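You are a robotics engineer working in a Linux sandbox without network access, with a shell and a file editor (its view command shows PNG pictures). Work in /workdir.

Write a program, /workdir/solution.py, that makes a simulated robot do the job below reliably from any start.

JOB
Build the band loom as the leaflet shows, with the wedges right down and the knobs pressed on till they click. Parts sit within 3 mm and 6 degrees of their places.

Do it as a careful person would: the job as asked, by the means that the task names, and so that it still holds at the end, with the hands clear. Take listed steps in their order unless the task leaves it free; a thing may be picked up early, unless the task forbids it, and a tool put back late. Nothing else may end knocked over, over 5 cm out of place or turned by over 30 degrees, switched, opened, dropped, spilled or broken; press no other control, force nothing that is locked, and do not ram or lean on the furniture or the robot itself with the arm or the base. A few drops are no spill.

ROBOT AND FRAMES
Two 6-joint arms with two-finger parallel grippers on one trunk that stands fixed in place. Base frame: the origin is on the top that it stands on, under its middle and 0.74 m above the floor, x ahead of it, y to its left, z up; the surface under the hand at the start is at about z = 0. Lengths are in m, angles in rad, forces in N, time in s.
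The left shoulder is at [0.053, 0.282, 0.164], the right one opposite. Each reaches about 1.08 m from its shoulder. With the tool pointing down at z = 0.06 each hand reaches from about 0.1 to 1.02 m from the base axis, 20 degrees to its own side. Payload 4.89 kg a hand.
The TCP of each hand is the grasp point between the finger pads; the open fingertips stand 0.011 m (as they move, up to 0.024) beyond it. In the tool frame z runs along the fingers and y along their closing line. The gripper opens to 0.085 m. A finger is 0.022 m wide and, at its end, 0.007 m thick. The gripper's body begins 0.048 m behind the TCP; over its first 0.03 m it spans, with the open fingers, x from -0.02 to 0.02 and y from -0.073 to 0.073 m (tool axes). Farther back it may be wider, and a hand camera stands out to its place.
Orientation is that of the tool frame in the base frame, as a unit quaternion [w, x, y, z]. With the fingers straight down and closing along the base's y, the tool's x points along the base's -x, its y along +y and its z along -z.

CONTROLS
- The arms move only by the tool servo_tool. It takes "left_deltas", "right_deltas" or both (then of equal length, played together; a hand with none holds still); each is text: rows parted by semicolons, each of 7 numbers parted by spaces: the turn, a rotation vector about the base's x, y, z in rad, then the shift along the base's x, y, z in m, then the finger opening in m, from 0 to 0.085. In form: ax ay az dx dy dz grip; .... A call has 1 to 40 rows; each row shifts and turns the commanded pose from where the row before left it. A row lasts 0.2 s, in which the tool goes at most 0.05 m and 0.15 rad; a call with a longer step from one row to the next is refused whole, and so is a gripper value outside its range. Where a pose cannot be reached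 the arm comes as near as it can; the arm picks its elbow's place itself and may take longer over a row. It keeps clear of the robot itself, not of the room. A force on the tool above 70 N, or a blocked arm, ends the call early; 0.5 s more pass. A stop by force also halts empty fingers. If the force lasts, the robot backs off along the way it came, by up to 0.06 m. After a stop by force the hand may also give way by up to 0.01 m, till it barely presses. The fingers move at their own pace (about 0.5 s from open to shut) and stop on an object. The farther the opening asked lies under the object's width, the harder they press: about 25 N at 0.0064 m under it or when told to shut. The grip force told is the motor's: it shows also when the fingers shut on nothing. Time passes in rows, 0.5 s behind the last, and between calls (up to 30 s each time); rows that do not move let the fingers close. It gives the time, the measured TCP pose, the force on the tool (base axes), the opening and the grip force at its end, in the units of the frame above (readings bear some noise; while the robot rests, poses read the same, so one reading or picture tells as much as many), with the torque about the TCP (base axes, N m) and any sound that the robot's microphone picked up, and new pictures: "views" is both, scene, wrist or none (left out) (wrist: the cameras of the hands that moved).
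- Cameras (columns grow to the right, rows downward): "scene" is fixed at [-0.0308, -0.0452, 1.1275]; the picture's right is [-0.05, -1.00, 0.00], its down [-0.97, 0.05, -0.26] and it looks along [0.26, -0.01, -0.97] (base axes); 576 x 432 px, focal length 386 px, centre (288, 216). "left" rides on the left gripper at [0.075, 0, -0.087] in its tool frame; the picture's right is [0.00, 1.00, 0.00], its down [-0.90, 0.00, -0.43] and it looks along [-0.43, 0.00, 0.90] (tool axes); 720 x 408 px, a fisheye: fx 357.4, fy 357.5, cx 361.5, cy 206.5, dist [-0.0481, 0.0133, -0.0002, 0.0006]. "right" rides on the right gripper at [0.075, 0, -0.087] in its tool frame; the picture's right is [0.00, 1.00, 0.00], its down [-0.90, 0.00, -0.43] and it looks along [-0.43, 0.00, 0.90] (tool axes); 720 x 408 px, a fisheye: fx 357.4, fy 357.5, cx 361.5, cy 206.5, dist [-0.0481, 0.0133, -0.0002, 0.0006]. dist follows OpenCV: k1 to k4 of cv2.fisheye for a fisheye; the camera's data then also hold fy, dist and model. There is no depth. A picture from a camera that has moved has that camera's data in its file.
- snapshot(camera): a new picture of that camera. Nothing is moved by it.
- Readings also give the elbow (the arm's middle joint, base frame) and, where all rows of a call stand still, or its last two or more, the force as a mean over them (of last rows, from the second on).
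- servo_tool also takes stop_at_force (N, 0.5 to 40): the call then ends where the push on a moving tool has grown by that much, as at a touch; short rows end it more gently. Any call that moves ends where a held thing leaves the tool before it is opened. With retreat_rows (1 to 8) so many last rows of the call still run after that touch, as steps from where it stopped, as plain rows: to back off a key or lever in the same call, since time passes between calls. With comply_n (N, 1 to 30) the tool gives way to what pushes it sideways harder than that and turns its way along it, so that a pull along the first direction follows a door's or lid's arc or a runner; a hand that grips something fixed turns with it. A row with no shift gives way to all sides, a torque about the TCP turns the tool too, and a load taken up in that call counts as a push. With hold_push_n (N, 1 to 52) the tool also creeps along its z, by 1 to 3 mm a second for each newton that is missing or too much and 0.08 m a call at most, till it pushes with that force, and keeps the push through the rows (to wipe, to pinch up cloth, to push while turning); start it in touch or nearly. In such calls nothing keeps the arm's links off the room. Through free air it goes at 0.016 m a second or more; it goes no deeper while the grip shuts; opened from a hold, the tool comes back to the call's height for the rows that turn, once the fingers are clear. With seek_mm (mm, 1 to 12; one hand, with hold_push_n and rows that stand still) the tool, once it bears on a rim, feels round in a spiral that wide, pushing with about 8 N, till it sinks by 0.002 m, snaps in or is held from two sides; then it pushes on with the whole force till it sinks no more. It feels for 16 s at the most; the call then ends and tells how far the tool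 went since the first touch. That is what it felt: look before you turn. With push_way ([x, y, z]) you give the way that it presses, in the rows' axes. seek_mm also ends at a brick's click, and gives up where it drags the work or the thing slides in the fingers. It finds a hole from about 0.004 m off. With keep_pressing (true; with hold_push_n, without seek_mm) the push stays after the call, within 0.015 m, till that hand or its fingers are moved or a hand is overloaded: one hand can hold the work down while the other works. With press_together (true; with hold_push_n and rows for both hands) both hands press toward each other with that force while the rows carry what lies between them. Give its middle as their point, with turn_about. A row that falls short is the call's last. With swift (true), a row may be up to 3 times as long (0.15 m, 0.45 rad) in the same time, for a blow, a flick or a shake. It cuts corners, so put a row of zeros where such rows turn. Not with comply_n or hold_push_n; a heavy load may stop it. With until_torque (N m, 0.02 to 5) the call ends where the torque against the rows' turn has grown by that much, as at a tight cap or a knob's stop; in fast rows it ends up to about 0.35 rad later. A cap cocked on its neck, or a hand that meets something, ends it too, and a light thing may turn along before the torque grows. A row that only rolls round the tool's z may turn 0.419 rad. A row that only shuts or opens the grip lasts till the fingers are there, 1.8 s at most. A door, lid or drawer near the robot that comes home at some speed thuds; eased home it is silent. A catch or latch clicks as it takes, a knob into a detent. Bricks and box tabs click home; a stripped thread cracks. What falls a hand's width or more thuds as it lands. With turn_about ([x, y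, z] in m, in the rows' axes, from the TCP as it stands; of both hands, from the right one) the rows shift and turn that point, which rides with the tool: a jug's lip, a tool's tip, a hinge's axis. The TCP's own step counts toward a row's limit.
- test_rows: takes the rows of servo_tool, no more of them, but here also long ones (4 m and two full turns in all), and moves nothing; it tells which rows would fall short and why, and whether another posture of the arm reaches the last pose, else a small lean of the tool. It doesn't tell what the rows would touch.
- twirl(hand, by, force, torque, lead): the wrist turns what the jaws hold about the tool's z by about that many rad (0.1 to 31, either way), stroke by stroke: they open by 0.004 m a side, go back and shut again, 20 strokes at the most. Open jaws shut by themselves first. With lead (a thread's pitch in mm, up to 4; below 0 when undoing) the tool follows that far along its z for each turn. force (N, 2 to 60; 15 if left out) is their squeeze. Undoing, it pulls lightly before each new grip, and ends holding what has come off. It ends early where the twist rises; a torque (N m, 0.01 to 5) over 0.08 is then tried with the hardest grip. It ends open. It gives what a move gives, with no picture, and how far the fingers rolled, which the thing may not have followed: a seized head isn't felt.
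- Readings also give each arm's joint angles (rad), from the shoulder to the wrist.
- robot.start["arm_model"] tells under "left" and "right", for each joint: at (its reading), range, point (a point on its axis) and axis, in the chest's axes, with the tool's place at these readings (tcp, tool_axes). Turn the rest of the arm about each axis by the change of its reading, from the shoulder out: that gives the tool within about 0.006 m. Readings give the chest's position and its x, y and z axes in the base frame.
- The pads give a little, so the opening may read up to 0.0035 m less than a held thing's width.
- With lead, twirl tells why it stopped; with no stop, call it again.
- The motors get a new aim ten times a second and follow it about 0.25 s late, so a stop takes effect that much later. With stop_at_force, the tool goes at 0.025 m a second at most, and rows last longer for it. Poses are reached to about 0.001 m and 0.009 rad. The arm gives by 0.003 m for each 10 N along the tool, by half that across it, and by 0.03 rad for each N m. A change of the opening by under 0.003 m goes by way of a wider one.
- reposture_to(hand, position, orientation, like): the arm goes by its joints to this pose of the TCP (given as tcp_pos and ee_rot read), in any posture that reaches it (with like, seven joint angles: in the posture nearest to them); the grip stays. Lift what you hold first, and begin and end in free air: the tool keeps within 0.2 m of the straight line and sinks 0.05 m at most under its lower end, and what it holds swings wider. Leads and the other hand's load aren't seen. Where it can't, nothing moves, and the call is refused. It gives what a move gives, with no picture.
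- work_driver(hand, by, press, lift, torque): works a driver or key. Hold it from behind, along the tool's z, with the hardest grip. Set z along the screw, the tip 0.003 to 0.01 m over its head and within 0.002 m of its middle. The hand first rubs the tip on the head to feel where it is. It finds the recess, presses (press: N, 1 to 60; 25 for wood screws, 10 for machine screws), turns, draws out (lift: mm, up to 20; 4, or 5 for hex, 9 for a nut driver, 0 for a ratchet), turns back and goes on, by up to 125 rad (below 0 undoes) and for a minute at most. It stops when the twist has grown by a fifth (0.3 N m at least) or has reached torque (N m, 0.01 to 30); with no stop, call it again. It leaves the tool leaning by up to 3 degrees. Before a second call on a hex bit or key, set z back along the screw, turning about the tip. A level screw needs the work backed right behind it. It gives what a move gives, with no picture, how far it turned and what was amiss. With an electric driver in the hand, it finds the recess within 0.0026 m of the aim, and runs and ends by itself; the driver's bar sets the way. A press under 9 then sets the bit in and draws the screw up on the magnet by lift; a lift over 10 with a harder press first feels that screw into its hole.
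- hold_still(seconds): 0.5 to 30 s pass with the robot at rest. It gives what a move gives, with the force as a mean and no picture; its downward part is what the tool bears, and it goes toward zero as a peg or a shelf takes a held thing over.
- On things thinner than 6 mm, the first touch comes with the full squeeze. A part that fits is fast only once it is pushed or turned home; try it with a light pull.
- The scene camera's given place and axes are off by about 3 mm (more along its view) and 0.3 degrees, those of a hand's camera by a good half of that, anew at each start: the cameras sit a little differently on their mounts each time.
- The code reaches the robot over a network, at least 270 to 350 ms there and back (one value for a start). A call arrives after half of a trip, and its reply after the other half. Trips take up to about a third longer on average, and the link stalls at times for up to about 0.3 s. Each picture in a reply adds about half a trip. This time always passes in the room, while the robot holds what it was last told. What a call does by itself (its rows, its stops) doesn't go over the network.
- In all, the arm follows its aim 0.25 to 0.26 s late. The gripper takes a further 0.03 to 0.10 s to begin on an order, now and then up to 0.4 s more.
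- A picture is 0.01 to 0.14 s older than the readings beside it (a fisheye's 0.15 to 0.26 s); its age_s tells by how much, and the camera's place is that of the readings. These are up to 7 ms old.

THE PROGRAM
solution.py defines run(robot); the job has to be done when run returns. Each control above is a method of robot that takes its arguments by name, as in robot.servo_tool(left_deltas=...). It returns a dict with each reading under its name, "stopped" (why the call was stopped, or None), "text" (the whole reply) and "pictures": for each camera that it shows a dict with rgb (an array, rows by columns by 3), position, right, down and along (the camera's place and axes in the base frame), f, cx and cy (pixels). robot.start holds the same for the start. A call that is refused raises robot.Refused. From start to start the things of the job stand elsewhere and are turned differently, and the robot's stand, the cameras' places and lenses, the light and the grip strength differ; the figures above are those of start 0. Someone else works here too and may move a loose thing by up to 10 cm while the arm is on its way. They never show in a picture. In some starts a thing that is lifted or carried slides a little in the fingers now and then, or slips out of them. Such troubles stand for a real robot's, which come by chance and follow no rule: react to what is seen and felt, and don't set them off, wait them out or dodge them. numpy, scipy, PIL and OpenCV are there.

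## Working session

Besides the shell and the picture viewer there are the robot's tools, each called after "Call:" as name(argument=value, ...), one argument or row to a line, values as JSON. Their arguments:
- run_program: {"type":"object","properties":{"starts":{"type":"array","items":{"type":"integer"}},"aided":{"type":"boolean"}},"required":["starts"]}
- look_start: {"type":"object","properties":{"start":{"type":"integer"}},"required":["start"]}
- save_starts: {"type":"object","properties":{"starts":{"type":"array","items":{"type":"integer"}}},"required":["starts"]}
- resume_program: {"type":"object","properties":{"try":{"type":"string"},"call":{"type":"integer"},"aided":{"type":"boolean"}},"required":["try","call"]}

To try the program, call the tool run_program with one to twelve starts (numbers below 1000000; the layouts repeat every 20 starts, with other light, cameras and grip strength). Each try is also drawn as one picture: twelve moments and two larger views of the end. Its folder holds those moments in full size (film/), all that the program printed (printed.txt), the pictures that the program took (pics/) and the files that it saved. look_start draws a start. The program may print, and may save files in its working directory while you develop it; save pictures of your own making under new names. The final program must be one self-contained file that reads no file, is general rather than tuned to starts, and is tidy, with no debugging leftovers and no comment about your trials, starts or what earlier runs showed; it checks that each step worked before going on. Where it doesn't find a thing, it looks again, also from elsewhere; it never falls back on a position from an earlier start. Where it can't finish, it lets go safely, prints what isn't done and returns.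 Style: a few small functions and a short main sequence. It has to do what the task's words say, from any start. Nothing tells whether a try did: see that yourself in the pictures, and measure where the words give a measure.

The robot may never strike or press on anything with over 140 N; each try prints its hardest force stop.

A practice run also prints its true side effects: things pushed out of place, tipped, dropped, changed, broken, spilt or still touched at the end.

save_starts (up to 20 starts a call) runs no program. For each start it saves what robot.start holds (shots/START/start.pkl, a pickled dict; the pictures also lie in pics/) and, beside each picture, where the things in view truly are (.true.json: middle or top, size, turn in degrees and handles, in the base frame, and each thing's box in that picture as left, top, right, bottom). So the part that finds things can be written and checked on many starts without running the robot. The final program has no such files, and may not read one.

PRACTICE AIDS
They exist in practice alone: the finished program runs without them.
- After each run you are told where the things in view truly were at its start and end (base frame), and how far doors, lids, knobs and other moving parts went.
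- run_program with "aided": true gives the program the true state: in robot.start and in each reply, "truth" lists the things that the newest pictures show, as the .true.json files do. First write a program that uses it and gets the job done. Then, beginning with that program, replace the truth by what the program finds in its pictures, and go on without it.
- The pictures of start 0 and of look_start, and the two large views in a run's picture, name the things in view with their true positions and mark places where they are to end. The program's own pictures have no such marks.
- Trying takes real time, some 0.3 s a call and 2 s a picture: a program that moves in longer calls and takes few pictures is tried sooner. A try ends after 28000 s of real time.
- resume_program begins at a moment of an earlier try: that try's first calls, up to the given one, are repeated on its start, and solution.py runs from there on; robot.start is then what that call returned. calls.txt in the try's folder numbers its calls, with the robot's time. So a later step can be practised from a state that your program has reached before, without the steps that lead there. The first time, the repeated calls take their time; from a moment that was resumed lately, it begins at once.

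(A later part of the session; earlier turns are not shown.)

```bash
cd /workdir; ls; wc -l src/*.py; cat src/a_geometry.py src/f_reach.py
```

```text
__pycache__
a.png
b.png
b0.png
b1.png
b2.png
dev
layouts.py
loom.py
m0.png
m1.png
o1.txt
o2.txt
pics
runs
shots
solution.py
src
start0
  116 src/a_geometry.py
  147 src/b_shapes.py
   91 src/c_view.py
  103 src/d_fit.py
  140 src/e_search.py
  182 src/f_reach.py
  170 src/g_plan.py
   98 src/h_arm.py
  219 src/i_bench.py
  352 src/j_job.py
 1618 total
"""Builds the band loom of the leaflet: sides, wedges, beams, knobs, heddle, shuttle.

The hand cameras find every part by fitting a model of it to their pictures. Each part is then
picked, carried low, looked at again in the hand, set in with a force stop and checked.
Lengths are in m (models in mm), angles in rad unless said otherwise; poses are 4 x 4 matrices.
"""
import copy
import itertools
from collections import namedtuple
from contextlib import suppress
from functools import cached_property, lru_cache, reduce

import cv2
import numpy as np
from scipy.ndimage import maximum_filter1d
from scipy.spatial.transform import Rotation

MM = 0.001
DEG = np.pi / 180
RANDOM = np.random.default_rng(0)
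inv = np.linalg.inv
norm = np.linalg.norm


class Trouble(Exception):
    """A step didn't work."""


class OutOfReach(Trouble):
    """An arm doesn't get to where it should go."""


# ---------------------------------------------------------------- geometry

def poses(numbers):
    """Poses from rows of x, y, z, yaw, pitch, roll."""
    numbers = np.asarray(numbers, float)
    rows = numbers.reshape(-1, 6)
    T = np.tile(np.eye(4), (len(rows), 1, 1))
    T[:, :3, :3] = Rotation.from_euler('ZYX', rows[:, 3:]).as_matrix()
    T[:, :3, 3] = rows[:, :3]
    return T.reshape(numbers.shape[:-1] + (4, 4))


def pose(x=0, y=0, z=0, yaw=0, pitch=0, roll=0):
    return poses([x, y, z, yaw, pitch, roll])


UP, DOWN = np.array([0, 0, 1.0]), pose(pitch=np.pi)
HALF_TURNS = np.array([pose(), pose(yaw=np.pi)])


def apply(T, points):
    return points @ np.swapaxes(T[..., :3, :3], -1, -2) + T[..., None, :3, 3]


def moved(T, twist):
    """T turned about its own origin by twist[:3] and shifted by twist[3:], in base axes."""
    result = T.copy()
    result[:3, :3] = Rotation.from_rotvec(twist[:3]).as_matrix() @ T[:3, :3]
    result[:3, 3] += twist[3:]
    return result


def twist_between(A, B):
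    return np.r_[Rotation.from_matrix(B[:3, :3] @ A[:3, :3].T).as_rotvec(), B[:3, 3] - A[:3, 3]]


def raised(T, height):
    return pose(z=height) @ T


def heading(T):
    return np.arctan2(T[1, 0], T[0, 0])


def wrapped(angle):
    return (angle + np.pi) % (2 * np.pi) - np.pi


def unit(vectors):
    return vectors / np.maximum(norm(vectors, axis=-1, keepdims=True), 1e-12)


def lattice(low, high, step):
    counts = np.ceil(np.subtract(high, low) / step - 1e-6).astype(int) + 1
    axes = [np.linspace(*numbers) for numbers in zip(low, high, counts)]
    return np.stack(np.meshgrid(*axes, indexing='ij'), -1).reshape(-1, len(axes))


def inside(points, boxes, margin=0.0):
    """For each point, whether it lies in one of the boxes (low and high corners)."""
    points = points[..., None, :]
    return ((points > boxes[:, 0] - margin) & (points < boxes[:, 1] + margin)).all(-1).any(-1)


def crossed(points, eye, slabs):
    """For each point, whether one of the solids (lows and highs along each axis) hides it from the eye."""
    rays = (eye - points)[:, None] + 1e-12
    a, b = (slabs[:, 0] - points[:, None]) / rays, (slabs[:, 1] - points[:, None]) / rays
    enter, leave = np.minimum(a, b).max(-1), np.maximum(a, b).min(-1)
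    return ((enter < leave) & (leave > 0) & (enter < 1)).any(-1)


def climb(score, starts, spread, rounds=8, tries=24):
    """Improves each start by random steps that shrink; gives the results, best first."""
    best = np.array(starts, float)
    for shrink in 0.68 ** np.arange(rounds):
        steps = RANDOM.normal(size=(len(best), tries, best.shape[1])) * spread * shrink
        steps[:, 0] = 0
        trial = best[:, None] + steps
        scores = score(trial.reshape(-1, best.shape[1])).reshape(len(best), tries)
        best = trial[np.arange(len(best)), scores.argmax(1)]
    return best[np.argsort(-scores.max(1))]


# ---------------------------------------------------------------- where a hand can go

HANDS, OTHER = {'left': 1, 'right': -1}, {'left': 'right', 'right': 'left'}
HOVER = 0.05  # how far over a grasp the hand comes and leaves
CELL, CORNER, CELLS = 2 * MM, np.array([-0.2, -1.1]), (550, 1000)  # the grid of height maps
FLOOR = np.dstack([*np.indices(CELLS) * CELL + CORNER[:, None, None], np.zeros(CELLS)]).astype(np.float32)
MARGINS, HEADROOM = np.array([[0, 4, 8, 16], [-5, 4, 8, 16]]) * MM
HAND_BALLS = np.array([[0, 0, -160], [60, 0, -100], [0, 40, -60], [0, -40, -60], [0, 20, 0], [0, -20, 0]]) * MM
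BALL = np.array([[0, 0, -50], [40, 0, -30], [-40, 0, -30], [0, 40, -30], [0, -40, -30]]) * MM


def parked(hand):
    """Where a hand waits; its arm then stands out to the side little more than its foot does."""
    return pose(0.42, 0.34 * HANDS[hand], 0.35) @ DOWN


def links_of(hand, tools):
    """For tool poses: points along the arm (3 foot, 5 upper arm, 5 forearm, 2 wrist, 6 hand), the yaw that
    the tool has within the wrist's range, and the joints' slack (below 0 out of reach, from 1 on at ease)."""
    wrist = tools[:, :3, 3] - 0.242 * tools[:, :3, 2]
    foot = np.array([0.06, 0.42 * HANDS[hand], 0.164]) + 0 * wrist
    x, y, _ = (wrist - foot).T
    turn = np.arctan2(y, x) + HANDS[hand] * np.arcsin(0.134 / np.maximum(np.hypot(x, y), 0.134))
    ahead = np.c_[np.cos(turn), np.sin(turn), 0 * turn]
    inward = HANDS[hand] * np.cross(ahead, UP)
    axis = unit(np.cross(tools[:, :3, 2], np.cross(UP, ahead)))
    hinge = wrist - 0.1 * axis - 0.134 * inward
    span = norm(hinge - foot, axis=1)
    rise = np.arctan2((hinge - foot) @ UP, ((hinge - foot) * ahead).sum(1))
    rise += np.arccos(np.clip((0.425 ** 2 + span ** 2 - 0.392 ** 2) / (2 * 0.425 * span), -1, 1))
    elbow = foot + 0.425 * (np.cos(rise)[:, None] * ahead + np.sin(rise)[:, None] * UP)
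    roll = np.arccos(np.clip(-(tools[:, :3, 0] * axis).sum(1), -1, 1))
    slack = np.min([np.hypot(x, y) - 0.16, span - 0.18, 0.79 - span, (2.95 - roll) / 5], 0) / 0.08
    points = [*np.linspace(foot - 0.14 * UP, foot, 3), *np.linspace(foot, elbow, 5) + 0.138 * inward,
              *np.linspace(elbow, hinge, 5), wrist - 0.1 * axis, wrist, *apply(tools, HAND_BALLS).swapaxes(0, 1)]
    return np.stack(points, 1), turn + wrapped(np.arctan2(-tools[:, 1, 0], -tools[:, 0, 0]) - turn), slack


def gap(points, others):
    """The least distance between two sets of points, for each row of them."""
    squares = (points ** 2).sum(-1)[..., None] - 2 * points @ others.swapaxes(-1, -2)
    return np.sqrt(np.abs(squares + (others ** 2).sum(-1)[..., None, :]).min((-1, -2)))


def ease(hand, tools, terrain):
    """The slack of the joints and of the arm's distance to itself, the parked arm, the pole, wall and terrain."""
    points, _, slack = links_of(hand, tools)
    distances = [gap(points[:, 14:], points[:, :7]) - 0.125,
                 gap(points[:, 6:], links_of(OTHER[hand], parked(OTHER[hand])[None])[0]) - 0.14,
                 norm(points[..., :2], axis=-1).min(1) - 0.08,
                 2 * (points[:, 3:, 1].min(1) - terrain.wall - 0.065),
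                 -terrain.lifts(points[:, 11:15, None] + BALL)[..., -1].max(1)]
    return np.minimum(slack, np.min(distances, 0) / 0.05)


def cells_of(points):
    return np.clip(((points[..., :2] - CORNER) / CELL).astype(np.int32), 0, np.int32(CELLS) - 1)


def heights_of(solids):
    heights = np.zeros(CELLS, np.float32)
    corners = [apply(T, lattice(*box, 1)) for shape, T in solids for box in shape.boxes]
    for points in sorted(corners, key=lambda points: points[:, 2].max()):
        cv2.fillConvexPoly(heights, cv2.convexHull(cells_of(points)[:, ::-1].copy()), points[:, 2].max())
    return heights


def grown(heights, margin):
    size = 2 * round(margin / CELL) + 1
    return cv2.dilate(heights, cv2.getStructuringElement(cv2.MORPH_ELLIPSE, (size, size)))


def bare_table(views):
    """For each cell, whether any view shows the bare table there."""
    pixels = [view.project(FLOOR) for view in views]
    return np.any([sample(view.colours[TABLE], at) * view.shows(at) > 0.4 for view, at in zip(views, pixels)], 0)


def light_steps(views, axis):
    """For each cell, how much lighter the floor looks just beyond it along the axis than just before it."""
    total, count = np.zeros((2, *CELLS), np.float32)
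    for view in views:
        pixels = view.project(FLOOR)
        shown, light = view.shows(pixels), sample(view.image[..., 2].copy(), pixels)
        both = np.roll(shown, -3, axis) & np.roll(shown, 3, axis)
        total += np.clip(np.roll(light, -3, axis) - np.roll(light, 3, axis), -0.15, 0.15) * both
        count += both
    return total / np.maximum(count, min(len(views), 2))


def find_wall(views):
    """The y of the wall on the right, a step of light all along the table; with none, as far as the views tell."""
    x, y = FLOOR[:, 0, 0], FLOOR[0, :, 1]
    steps = np.abs(light_steps(views, 1)[(x > 0.2) & (x < 0.62)].mean(0)) * (y < -0.49)
    return y[steps.argmax()] + 0.01 if steps.max() > 0.06 else -0.8


def leaflet_heights(views, wall):
    """A height map of the two leaflets, which slope up from the longest steps from table to paper."""
    rise = light_steps(views, 0) * (FLOOR[..., 1] > wall) * (FLOOR[..., 1] < 0.89)
    edge = lattice((0, -0.21, 0), (0, 0.21, 0), 10 * MM)
    starts = lattice((0.42, -0.5, 0, -0.3, 0, 0), (0.6, 0.8, 0, 0.3, 0, 0), [5 * MM, 0.05, 1, 0.025, 1, 1])
    heights = np.zeros(CELLS, np.float32)

    def score(numbers):
        return rise[tuple(np.moveaxis(cells_of(apply(poses(numbers), edge)), -1, 0))].mean(1)

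    for _ in range(2):
        best = pose(*climb(score, starts[np.argsort(-score(starts))[:5]], np.array([3 * MM, 0.03, 0, 0.015, 0, 0]))[0])
        behind, aside, _ = np.moveaxis(apply(inv(best), FLOOR), -1, 0)
        heights[:] = np.maximum(heights, np.minimum((behind + 5 * MM) * 1.45, 0.27) * (np.abs(aside) < 0.25))
        starts = starts[np.abs(starts[:, 1] - best[1, 3]) > 0.4]
    return heights


class Terrain:
    """Height maps of the ground and the solids on it, grown by each of the margins, and the wall's y."""

    def __init__(self, ground, solids, wall=-np.inf):
        self.wall = wall
        heights = np.maximum(ground, heights_of(solids))
        layers = np.dstack([grown(heights, margin) for margin in MARGINS]).reshape(-1, len(MARGINS))
        self.layers = np.maximum(layers + (layers > 0) * HEADROOM, 0).astype(np.float32)

    def lifts(self, points):
        """For each set of points, how far it must rise to clear the terrain by each margin."""
        cells = cells_of(points)
        return (self.layers.take(cells[..., 0] * CELLS[1] + cells[..., 1], 0) - points[..., 2:]).max(-2)


def strain(hand, tools, opening, terrain):
    """What it costs to have the hand at each pose: lean, reach and nearness to things; inf where it can't."""
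    costs = np.full(len(tools), np.inf)
    lean, tilt = np.arccos(np.clip(-tools[:, 2, 2], -1, 1)), np.abs(tools[:, 2, 1])
    some = np.flatnonzero((lean < 62 * DEG) & (tilt < 0.75))
    slack = np.minimum(ease(hand, tools[some], terrain), ease(hand, raised(tools[some], HOVER), terrain))
    some, slack = some[slack > 0], slack[slack > 0]
    near = terrain.lifts(apply(tools[some], hand_hull(opening))) > 0
    across = np.maximum(-HANDS[hand] * tools[some, 1, 3], 0)
    total = 2 * lean[some] + 5 * tilt[some] + 2 * np.maximum(1 - slack, 0) + 3 * across + near @ [0, 3, 1, 0.5]
    costs[some] = np.where(near[:, 0], np.inf, total)
    return costs


def route(hand, start, goal, hull, terrain, load):
    """Tool poses from the start to the goal: up, along a bent line just over the terrain, and down.
    With a load (its shape) it goes round things rather than over them, and with a side closely so."""
    keep_low, margin = load is not None, -2 if load is SIDE else -1
    ends = np.array([start, goal])
    first, last = np.c_[ends[:, :3, 3], links_of(hand, ends)[1],
                        Rotation.from_matrix((ends @ DOWN)[:, :3, :3]).as_euler('ZYX')[:, 1:]]

    def paths(bends, count, window=3):
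        share = np.linspace(0, 1, count)[:, None]
        numbers = first + share * (last - first) + np.zeros((len(bends), 1, 1))
        numbers[..., :4] += np.sin(np.pi * share * [1, 2]) @ bends.reshape(-1, 2, 4)
        tools = poses(numbers) @ DOWN
        points = apply(tools, hull)
        lift = np.maximum(terrain.lifts(points)[..., margin], 8 * MM - points[..., 2].min(-1))
        height = tools[..., 2, 3] + maximum_filter1d(np.maximum(lift, 0), window)
        tools[..., 2, 3] = np.minimum(np.maximum.accumulate(height, 1),
                                      np.maximum.accumulate(height[:, ::-1], 1)[:, ::-1])
        slack = np.minimum(ease(hand, tools.reshape(-1, 4, 4), terrain).reshape(height.shape),
                           (norm(points[..., :2], axis=-1).min(-1) - 0.035) / 0.02)
        return tools, slack, norm(np.diff(numbers, axis=1) * [1, 1, 1, 0.1, 0, 0], axis=-1).sum(1)

    def score(bends):
        tools, slack, length = paths(bends, 24)
        return 20 * np.minimum(slack - 0.15, 0).mean(1) - length - (30 if keep_low else 1) * tools[..., 2, 3].mean(1)

    bend = np.zeros((1, 8))
    if keep_low or paths(bend, 40)[1].min() < 0:
        spread = np.array([0.05, 0.05, 0.01, 0.3, 0.02, 0.02, 0, 0.2])
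        starts = RANDOM.normal(size=(120, 8)) * spread * np.linspace(0, 2, 120)[:, None]
        bend = climb(score, starts[np.argsort(-score(starts))[:3]], spread / 2, rounds=6, tries=16)[:1]
    stride = 3 if keep_low else 5
    tools, slack, _ = paths(bend, stride * int(paths(bend, 24)[2][0] / (stride * 0.007) + 1) + 1, 2 * stride + 1)
    if slack.min() < min(0, *slack[0, [0, -1]]) - 0.3:
        raise OutOfReach(f'no way was found for the {hand} arm')
    return [*tools[0, ::stride], goal]
```

```bash
cd /workdir; cat src/i_bench.py src/h_arm.py
```

```text
# ---------------------------------------------------------------- what is known of the table, and looking at it

INVENTORY = [BASE, KNOB, KNOB, SHUTTLE, WEDGE, WEDGE, WEDGE, WEDGE, SIDE, SIDE, RACK, HEDDLE, BEAM, BEAM, CRADLE]
SURVEY = {'left': [(0.47, 0.42), (0.31, 0.3), (0.47, 0.16), (0.24, 0.14), (0.36, 0.02)],  # the camera's x and y
          'right': [(0.47, -0.58), (0.31, -0.58), (0.47, -0.32), (0.25, -0.22), (0.24, -0.08), (0.47, -0.08)]}
LOOKOUT = (0.47, -0.3)  # from where the right hand looks for the wall


class Thing:
    """A part or holder: its pose, whether that was seen, and the place that it fills."""

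    def __init__(self, shape):
        self.shape, self.pose, self.place = shape, None, None
        self.seen, self.clicked, self.moves = False, False, 0


def levelled(shape, T):
    """A round part's pose with its z turned upward about its axis."""
    if shape not in (BEAM, KNOB) or abs(T[2, 0]) > 0.95:
        return T
    return T @ pose(roll=np.arctan2(-T[2, 1], T[2, 2]))


def deviation(shape, T, home):
    """How far (m, rad) the shape at T is from home."""
    turned = levelled(shape, T) @ turns_of(shape)
    angles = [norm(twist_between(home, one)[:3]) for one in turned]
    return norm(np.diff(apply(np.array([home, T]), shape.middle[None]), axis=0)), min(angles)


class Bench:
    """The two arms and the things on the table."""

    def __init__(self, robot):
        self.robot, self.arms = robot, {hand: Arm(robot, hand) for hand in HANDS}
        self.arm = self.arms['right']
        self.things = [Thing(shape) for shape in INVENTORY]
        self.base = self.focus = self.things[0]  # the focus is the thing in work
        self.site, self.explored, self.has_room, self.wall = None, False, False, -np.inf
        self.fixed, self.clutter = np.zeros((2, *CELLS), np.float32)

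    def all(self, shape):
        return [thing for thing in self.things if thing.shape is shape and thing.pose is not None]

    def loose(self):
        return [thing for thing in self.things if thing.shape in STANDS and not thing.place]

    def mounted(self):
        return [thing for thing in self.things if thing.place]

    def free_places(self):
        return [place for place in sum(STEPS, []) if place not in [thing.place for thing in self.things]]

    def is_in(self, thing, place, slack=0.0):
        """Whether the thing's pose is that of the place. A knob stands off till it has clicked."""
        distance, angle = deviation(thing.shape, thing.pose, self.base.pose @ place.home)
        return distance < slack + (8 if thing.shape is KNOB and not thing.clicked else 3) * MM and angle < 6 * DEG

    def move(self, thing, T):
        """Notes a thing's new pose; the mounted parts go along with the base."""
        thing.pose = T
        for part in self.mounted():
            part.pose = self.base.pose @ part.place.home

    def model(self, thing):
        """The shape to look for, and the things that it is made of: the base counts with the mounted parts."""
        if thing is self.base:
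            return loom_with(tuple(part.place for part in self.mounted())), [thing] + self.mounted()
        return thing.shape, [thing]

    def solids(self, *without):
        return [(thing.shape, thing.pose) for thing in self.things if thing.pose is not None and thing not in without]

    def terrain(self, *without, also=()):
        return Terrain(np.maximum(self.fixed, self.clutter), self.solids(*without) + list(also), self.wall)

    def use(self, hand):
        """The arm of that hand, with the other one parked."""
        if self.arm.hand != hand:
            self.park()
            self.arm = self.arms[hand]
        return self.arm

    def park(self):
        self.travel(parked(self.arm.hand))

    def travel(self, goal):
        arm = self.arm
        hull = hand_hull(arm.grasp.width if arm.held else arm.opening)
        if arm.held:
            hull = np.vstack([hull, apply(arm.offset, arm.held.shape.outline)])
        path = route(arm.hand, arm.tool, goal, hull, self.terrain(arm.held), arm.held and arm.held.shape)
        arm.follow(path, 0.03 if arm.held else 0.045)

    def view_from(self, hand, tool):
        """A view from the tool pose, or from as near to it as the arm gets."""
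        self.use(hand).opening = 0.085
        with suppress(OutOfReach):
            self.travel(tool)
        return self.arm.view()

    def view_over(self, hand, spot):
        """A view from high over the spot, or from as near to it as the wall allows; near the robot it looks back."""
        cameras = [pose(x, y, 0.49, pitch=1.5 * (0.47 - x)) for x, y in np.linspace(spot, LOOKOUT, 8)]
        tools = cameras @ pose(yaw=-np.pi / 2, roll=np.pi) @ inv(self.arms[hand].mount)
        free = ease(hand, tools, Terrain(0, [], self.wall)) > 0.3
        return self.view_from(hand, tools[free.argmax() if free.any() else -1])

    def survey(self, scatter=0.0):
        """Views that cover the table, by hand."""
        return {hand: [self.view_over(hand, spot + RANDOM.uniform(0, scatter, 2)) for spot in SURVEY[hand]]
                for hand in sorted(HANDS, key=lambda hand: hand != self.arm.hand)}

    def viewpoints(self, hand, point, distance, count):
        """Tool poses that turn the camera on the point from different sides, and the share of sides in reach."""
        aim = apply(self.arms[hand].mount, distance * UP[None])[0]
        numbers = np.c_[np.tile(point, (200, 1)), RANDOM.uniform([-np.pi, -10 * DEG, 0], [np.pi, 20 * DEG, 0], (200, 3))]
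        tools = poses(numbers) @ DOWN @ pose(*-aim)
        tools = tools[strain(hand, tools, 0.085, self.terrain()) < 2.5]
        order = np.argsort(links_of(hand, tools)[1])
        chosen = order[(np.linspace(0.1, 0.9, count) * len(order)).astype(int)] if len(order) else order
        return tools[chosen], len(order) / 200

    def look_around(self, point, distance, count):
        options = {hand: self.viewpoints(hand, point, distance, count) for hand in HANDS}
        hand = max(HANDS, key=lambda hand: options[hand][1] + 0.3 * (hand == self.arm.hand))
        return [self.view_from(hand, tool) for tool in options[hand][0]]

    def refit(self, thing, views, least=FAIR_FIT, freedom=None):
        """Fits the thing near where it is believed to be; tells whether it is there."""
        shape, members = self.model(thing)
        found = fit(shape, thing.pose, views, self.solids(*members), freedom_of(*freedom or LOOSENESS.get(shape, FLAT)))
        if found.quality > least:
            self.move(thing, found.pose)
        return found.quality > least

    def hints(self, thing):
        """Poses that the things found so far suggest for the thing."""
        hints = [] if thing.pose is None else [thing.pose]
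        if thing.shape is BEAM:
            hints += [beam.pose @ pose(y=y * MM) for beam in self.all(BEAM) if beam.seen for y in (-55, 55)]
        if thing.shape is CRADLE:
            hints += [pose(*beam.pose[:2, 3], 0, heading(beam.pose)) for beam in self.all(BEAM)]
        return hints + [self.base.pose @ place.home for place in self.free_places() if place.shape is thing.shape]

    def locate(self, volume, things):
        """Checks the things against the views, and searches for those that aren't where they were."""
        for thing in things:
            thing.seen = thing.seen and self.refit(thing, volume.nearest(thing.pose), GOOD_FIT)
        for thing in self.things:
            if (self.base if thing.place else thing).seen:
                volume.erase(thing.shape, thing.pose)
        for thing in things:
            if not thing.seen:
                shape, members = self.model(thing)
                others = [(other.shape, other.pose) for other in self.things if other.seen and other not in members]
                found = search(shape, volume, others, self.hints(thing))
                thing.seen = found.quality > GOOD_FIT
                if thing.seen or thing.pose is None:
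                    self.move(thing, levelled(shape, found.pose))
                    volume.erase(shape, thing.pose)
        self.clutter *= grown(heights_of(self.solids()), 25 * MM) == 0

    def look_again(self, point):
        """Looks round the point from close by, and locates the base and the loose things that were near it."""
        views = self.look_around(point * [1, 1, 0], 0.28, 3)
        near = [thing for thing in self.things if not thing.place
                and norm((thing.pose[:3, 3] - point)[:2]) < (0.2 if thing is self.base else 0.12)]
        if views:
            self.locate(Volume(views), sorted(near, key=lambda thing: (thing is not self.base, thing is not self.focus)))

    def map_ground(self, views):
        """Notes what else there is: the leaflets, the robot's feet, the wall, and anything unknown as a block."""
        x, y, _ = np.moveaxis(FLOOR, -1, 0)
        self.fixed = leaflet_heights(views, self.wall)
        self.fixed[(np.hypot(x, y) < 0.05) | (np.hypot(x - 0.06, np.abs(y) - 0.42) < 0.08) | (y < self.wall)] = 0.1
        known = (grown(self.fixed, 16 * MM) > 0) | (grown(heights_of(self.solids()), 25 * MM) > 0)
        unknown = cv2.morphologyEx(np.float32(~bare_table(views) & ~known), cv2.MORPH_OPEN, np.ones((4, 4)))
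        self.clutter = 0.125 * cv2.morphologyEx(unknown, cv2.MORPH_CLOSE, np.ones((15, 15))) * ~known

    def set_cameras(self, views):
        """Finds the base in the views (by hand), adds close views of it, and sets the cameras right on it."""
        self.base.pose = search(BASE, Volume(sum(views.values(), []), 8 * MM), []).pose
        self.fixed = np.minimum(self.fixed, np.float32(0.1))
        for hand in sorted(HANDS, key=lambda hand: hand != self.arm.hand):
            views[hand] += [self.view_from(hand, tool) for tool in self.viewpoints(hand, self.base.pose[:3, 3], 0.27, 3)[0]]
        self.base.pose, corrections = calibrate(self.base.pose, views)
        self.base.seen = True
        for hand, arm in self.arms.items():
            arm.correction = arm.correction @ corrections[hand]
            for view in views[hand]:
                view.camera = view.camera @ corrections[hand]

    def find_rack(self, volume):
        """Finds the rack together with the wedges and the heddle that stand in it."""
        rack = search(FULL_RACK, volume, self.solids()).pose
        for shape, T in RACK_PARTS:
            thing = next(thing for thing in self.things if thing.shape is shape and not thing.seen)
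            thing.pose, thing.seen = rack @ T, True

    def explore(self):
        """Finds the wall and everything on the table."""
        self.fixed[:] = 0.29
        for self.arm in self.arms.values():
            self.park()
        self.wall = find_wall([self.view_over('right', LOOKOUT)])
        views = self.survey()
        self.wall = find_wall(views['right'])
        self.set_cameras(views)
        volume = Volume(sum(views.values(), []))
        self.find_rack(volume)
        self.locate(volume, self.things)
        self.map_ground(volume.views)
        self.explored = True
        for thing in self.things:
            if not thing.seen:
                self.look_again(thing.pose[:3, 3])


# ---------------------------------------------------------------- moving an arm

STILL = [np.zeros(6)]


class Arm:
    """One arm with its readings, the pose that it was last sent to (aim), its camera and what it holds."""

    def __init__(self, robot, hand):
        self.robot, self.hand = robot, hand
        self.correction, self.opening = np.eye(4), 0.085
        self.held = self.grasp = self.offset = self.first_offset = self.source = None
        self.read(robot.start)
        self.aim, self.mount = self.tool, inv(self.tool) @ camera_pose(robot.start['pictures'][hand])

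    def read(self, reply):
        self.tool = pose(*reply[self.hand + '_tcp_pos'])
        self.tool[:3, :3] = Rotation.from_quat(np.roll(reply[self.hand + '_ee_rot'], -1)).as_matrix()
        self.width = reply[self.hand + '_width']

    def is_at(self, goal, distance, angle):
        error = twist_between(self.tool, goal)
        return norm(error[3:]) < distance and norm(error[:3]) < angle

    def send(self, twists, **options):
        """Plays the rows, and checks that what was held is still in the hand."""
        rows = '; '.join(' '.join(f'{number:.6f}' for number in [*twist, self.opening]) for twist in twists)
        reply = self.robot.servo_tool(**{self.hand + '_deltas': rows}, **options)
        self.read(reply)
        self.aim = reduce(moved, twists, self.aim)
        if reply['stopped'] or not self.is_at(self.aim, 4 * MM, 1.5 * DEG):
            self.aim = self.tool
        if self.held:
            self.held.pose = self.tool @ self.offset
            if self.width < self.grasp.width - 5 * MM:
                thing, self.held = self.held, None
                raise Trouble(f'the {NAMES[thing.shape]} slipped out of the hand')
        return reply

    def twists(self, path, step):
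        """Rows along the path, of at most the step in length."""
        rows = []
        for a, b in zip([self.aim, *path], path):
            twist = twist_between(a, b)
            count = int(max(norm(twist[3:]) / step, norm(twist[:3]) / 0.14)) + 1
            rows += [twist / count] * count
        return rows

    def follow(self, path, step=0.04):
        rows = self.twists(path, step) + STILL * 2
        for first in range(0, len(rows), 38):
            stopped = self.send(rows[first:first + 38])['stopped']
            if stopped:
                raise Trouble(f'the {self.hand} arm was stopped: {stopped}')
        if not self.is_at(path[-1], 8 * MM, 3 * DEG):
            raise OutOfReach(f'the {self.hand} arm fell short')
        self.aim = moved(self.aim, 0.4 * twist_between(self.aim, self.tool))

    def bring(self, T):
        """Brings the held thing to a pose close by."""
        self.follow([T @ inv(self.offset)], 0.01)

    def push(self, shift, step, force=6):
        """Shifts the tool till it meets the force; gives the distance that was left."""
        goal = pose(*shift) @ self.aim
        self.send(self.twists([goal], max(step, norm(shift) / 39)), stop_at_force=force)
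        return (goal[:3, 3] - self.tool[:3, 3]) @ unit(shift)

    def wiggle(self, shift):
        """Presses the held thing lightly down and, shifted lengthwise, swings its one end and then the other."""
        frame = pose(*self.held.pose[:3, 3], heading(self.held.pose))
        swing = np.interp(np.arange(18), [-1, 3.5, 12.5, 17], [0, 1, -1, 0]) * 1.4 * DEG
        path = [frame @ pose(shift + end, yaw=turn) @ pose(-end) @ inv(frame) @ self.aim
                for end in (-72 * MM, 72 * MM) for turn in swing]
        self.send(self.twists(path + [self.aim], 0.01), hold_push_n=4, push_way=[0, 0, -1])
        self.aim = self.tool

    def hold(self, thing):
        """Notes how the gripped thing sits: the fingers have centred it, the rest is as the tool came."""
        x, _, z, _ = (inv(self.tool) @ thing.pose @ self.grasp.tool)[:, 3]
        self.held, self.source = thing, thing.pose
        self.offset = self.first_offset = pose(x, 0, z) @ inv(self.grasp.tool)

    def grip(self, opening):
        self.opening = opening
        return self.send(STILL)

    def release(self, away=UP):
        """Lets go and draws clear."""
        opening, self.held, self.grasp = self.grasp.opening, None, None
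        self.grip(opening)
        self.follow([pose(*HOVER * away) @ self.tool], 0.02)

    def view(self):
        picture = self.robot.snapshot(camera=self.hand)['pictures'][self.hand]
        return View(picture, self.tool, self.width, self.correction)
```

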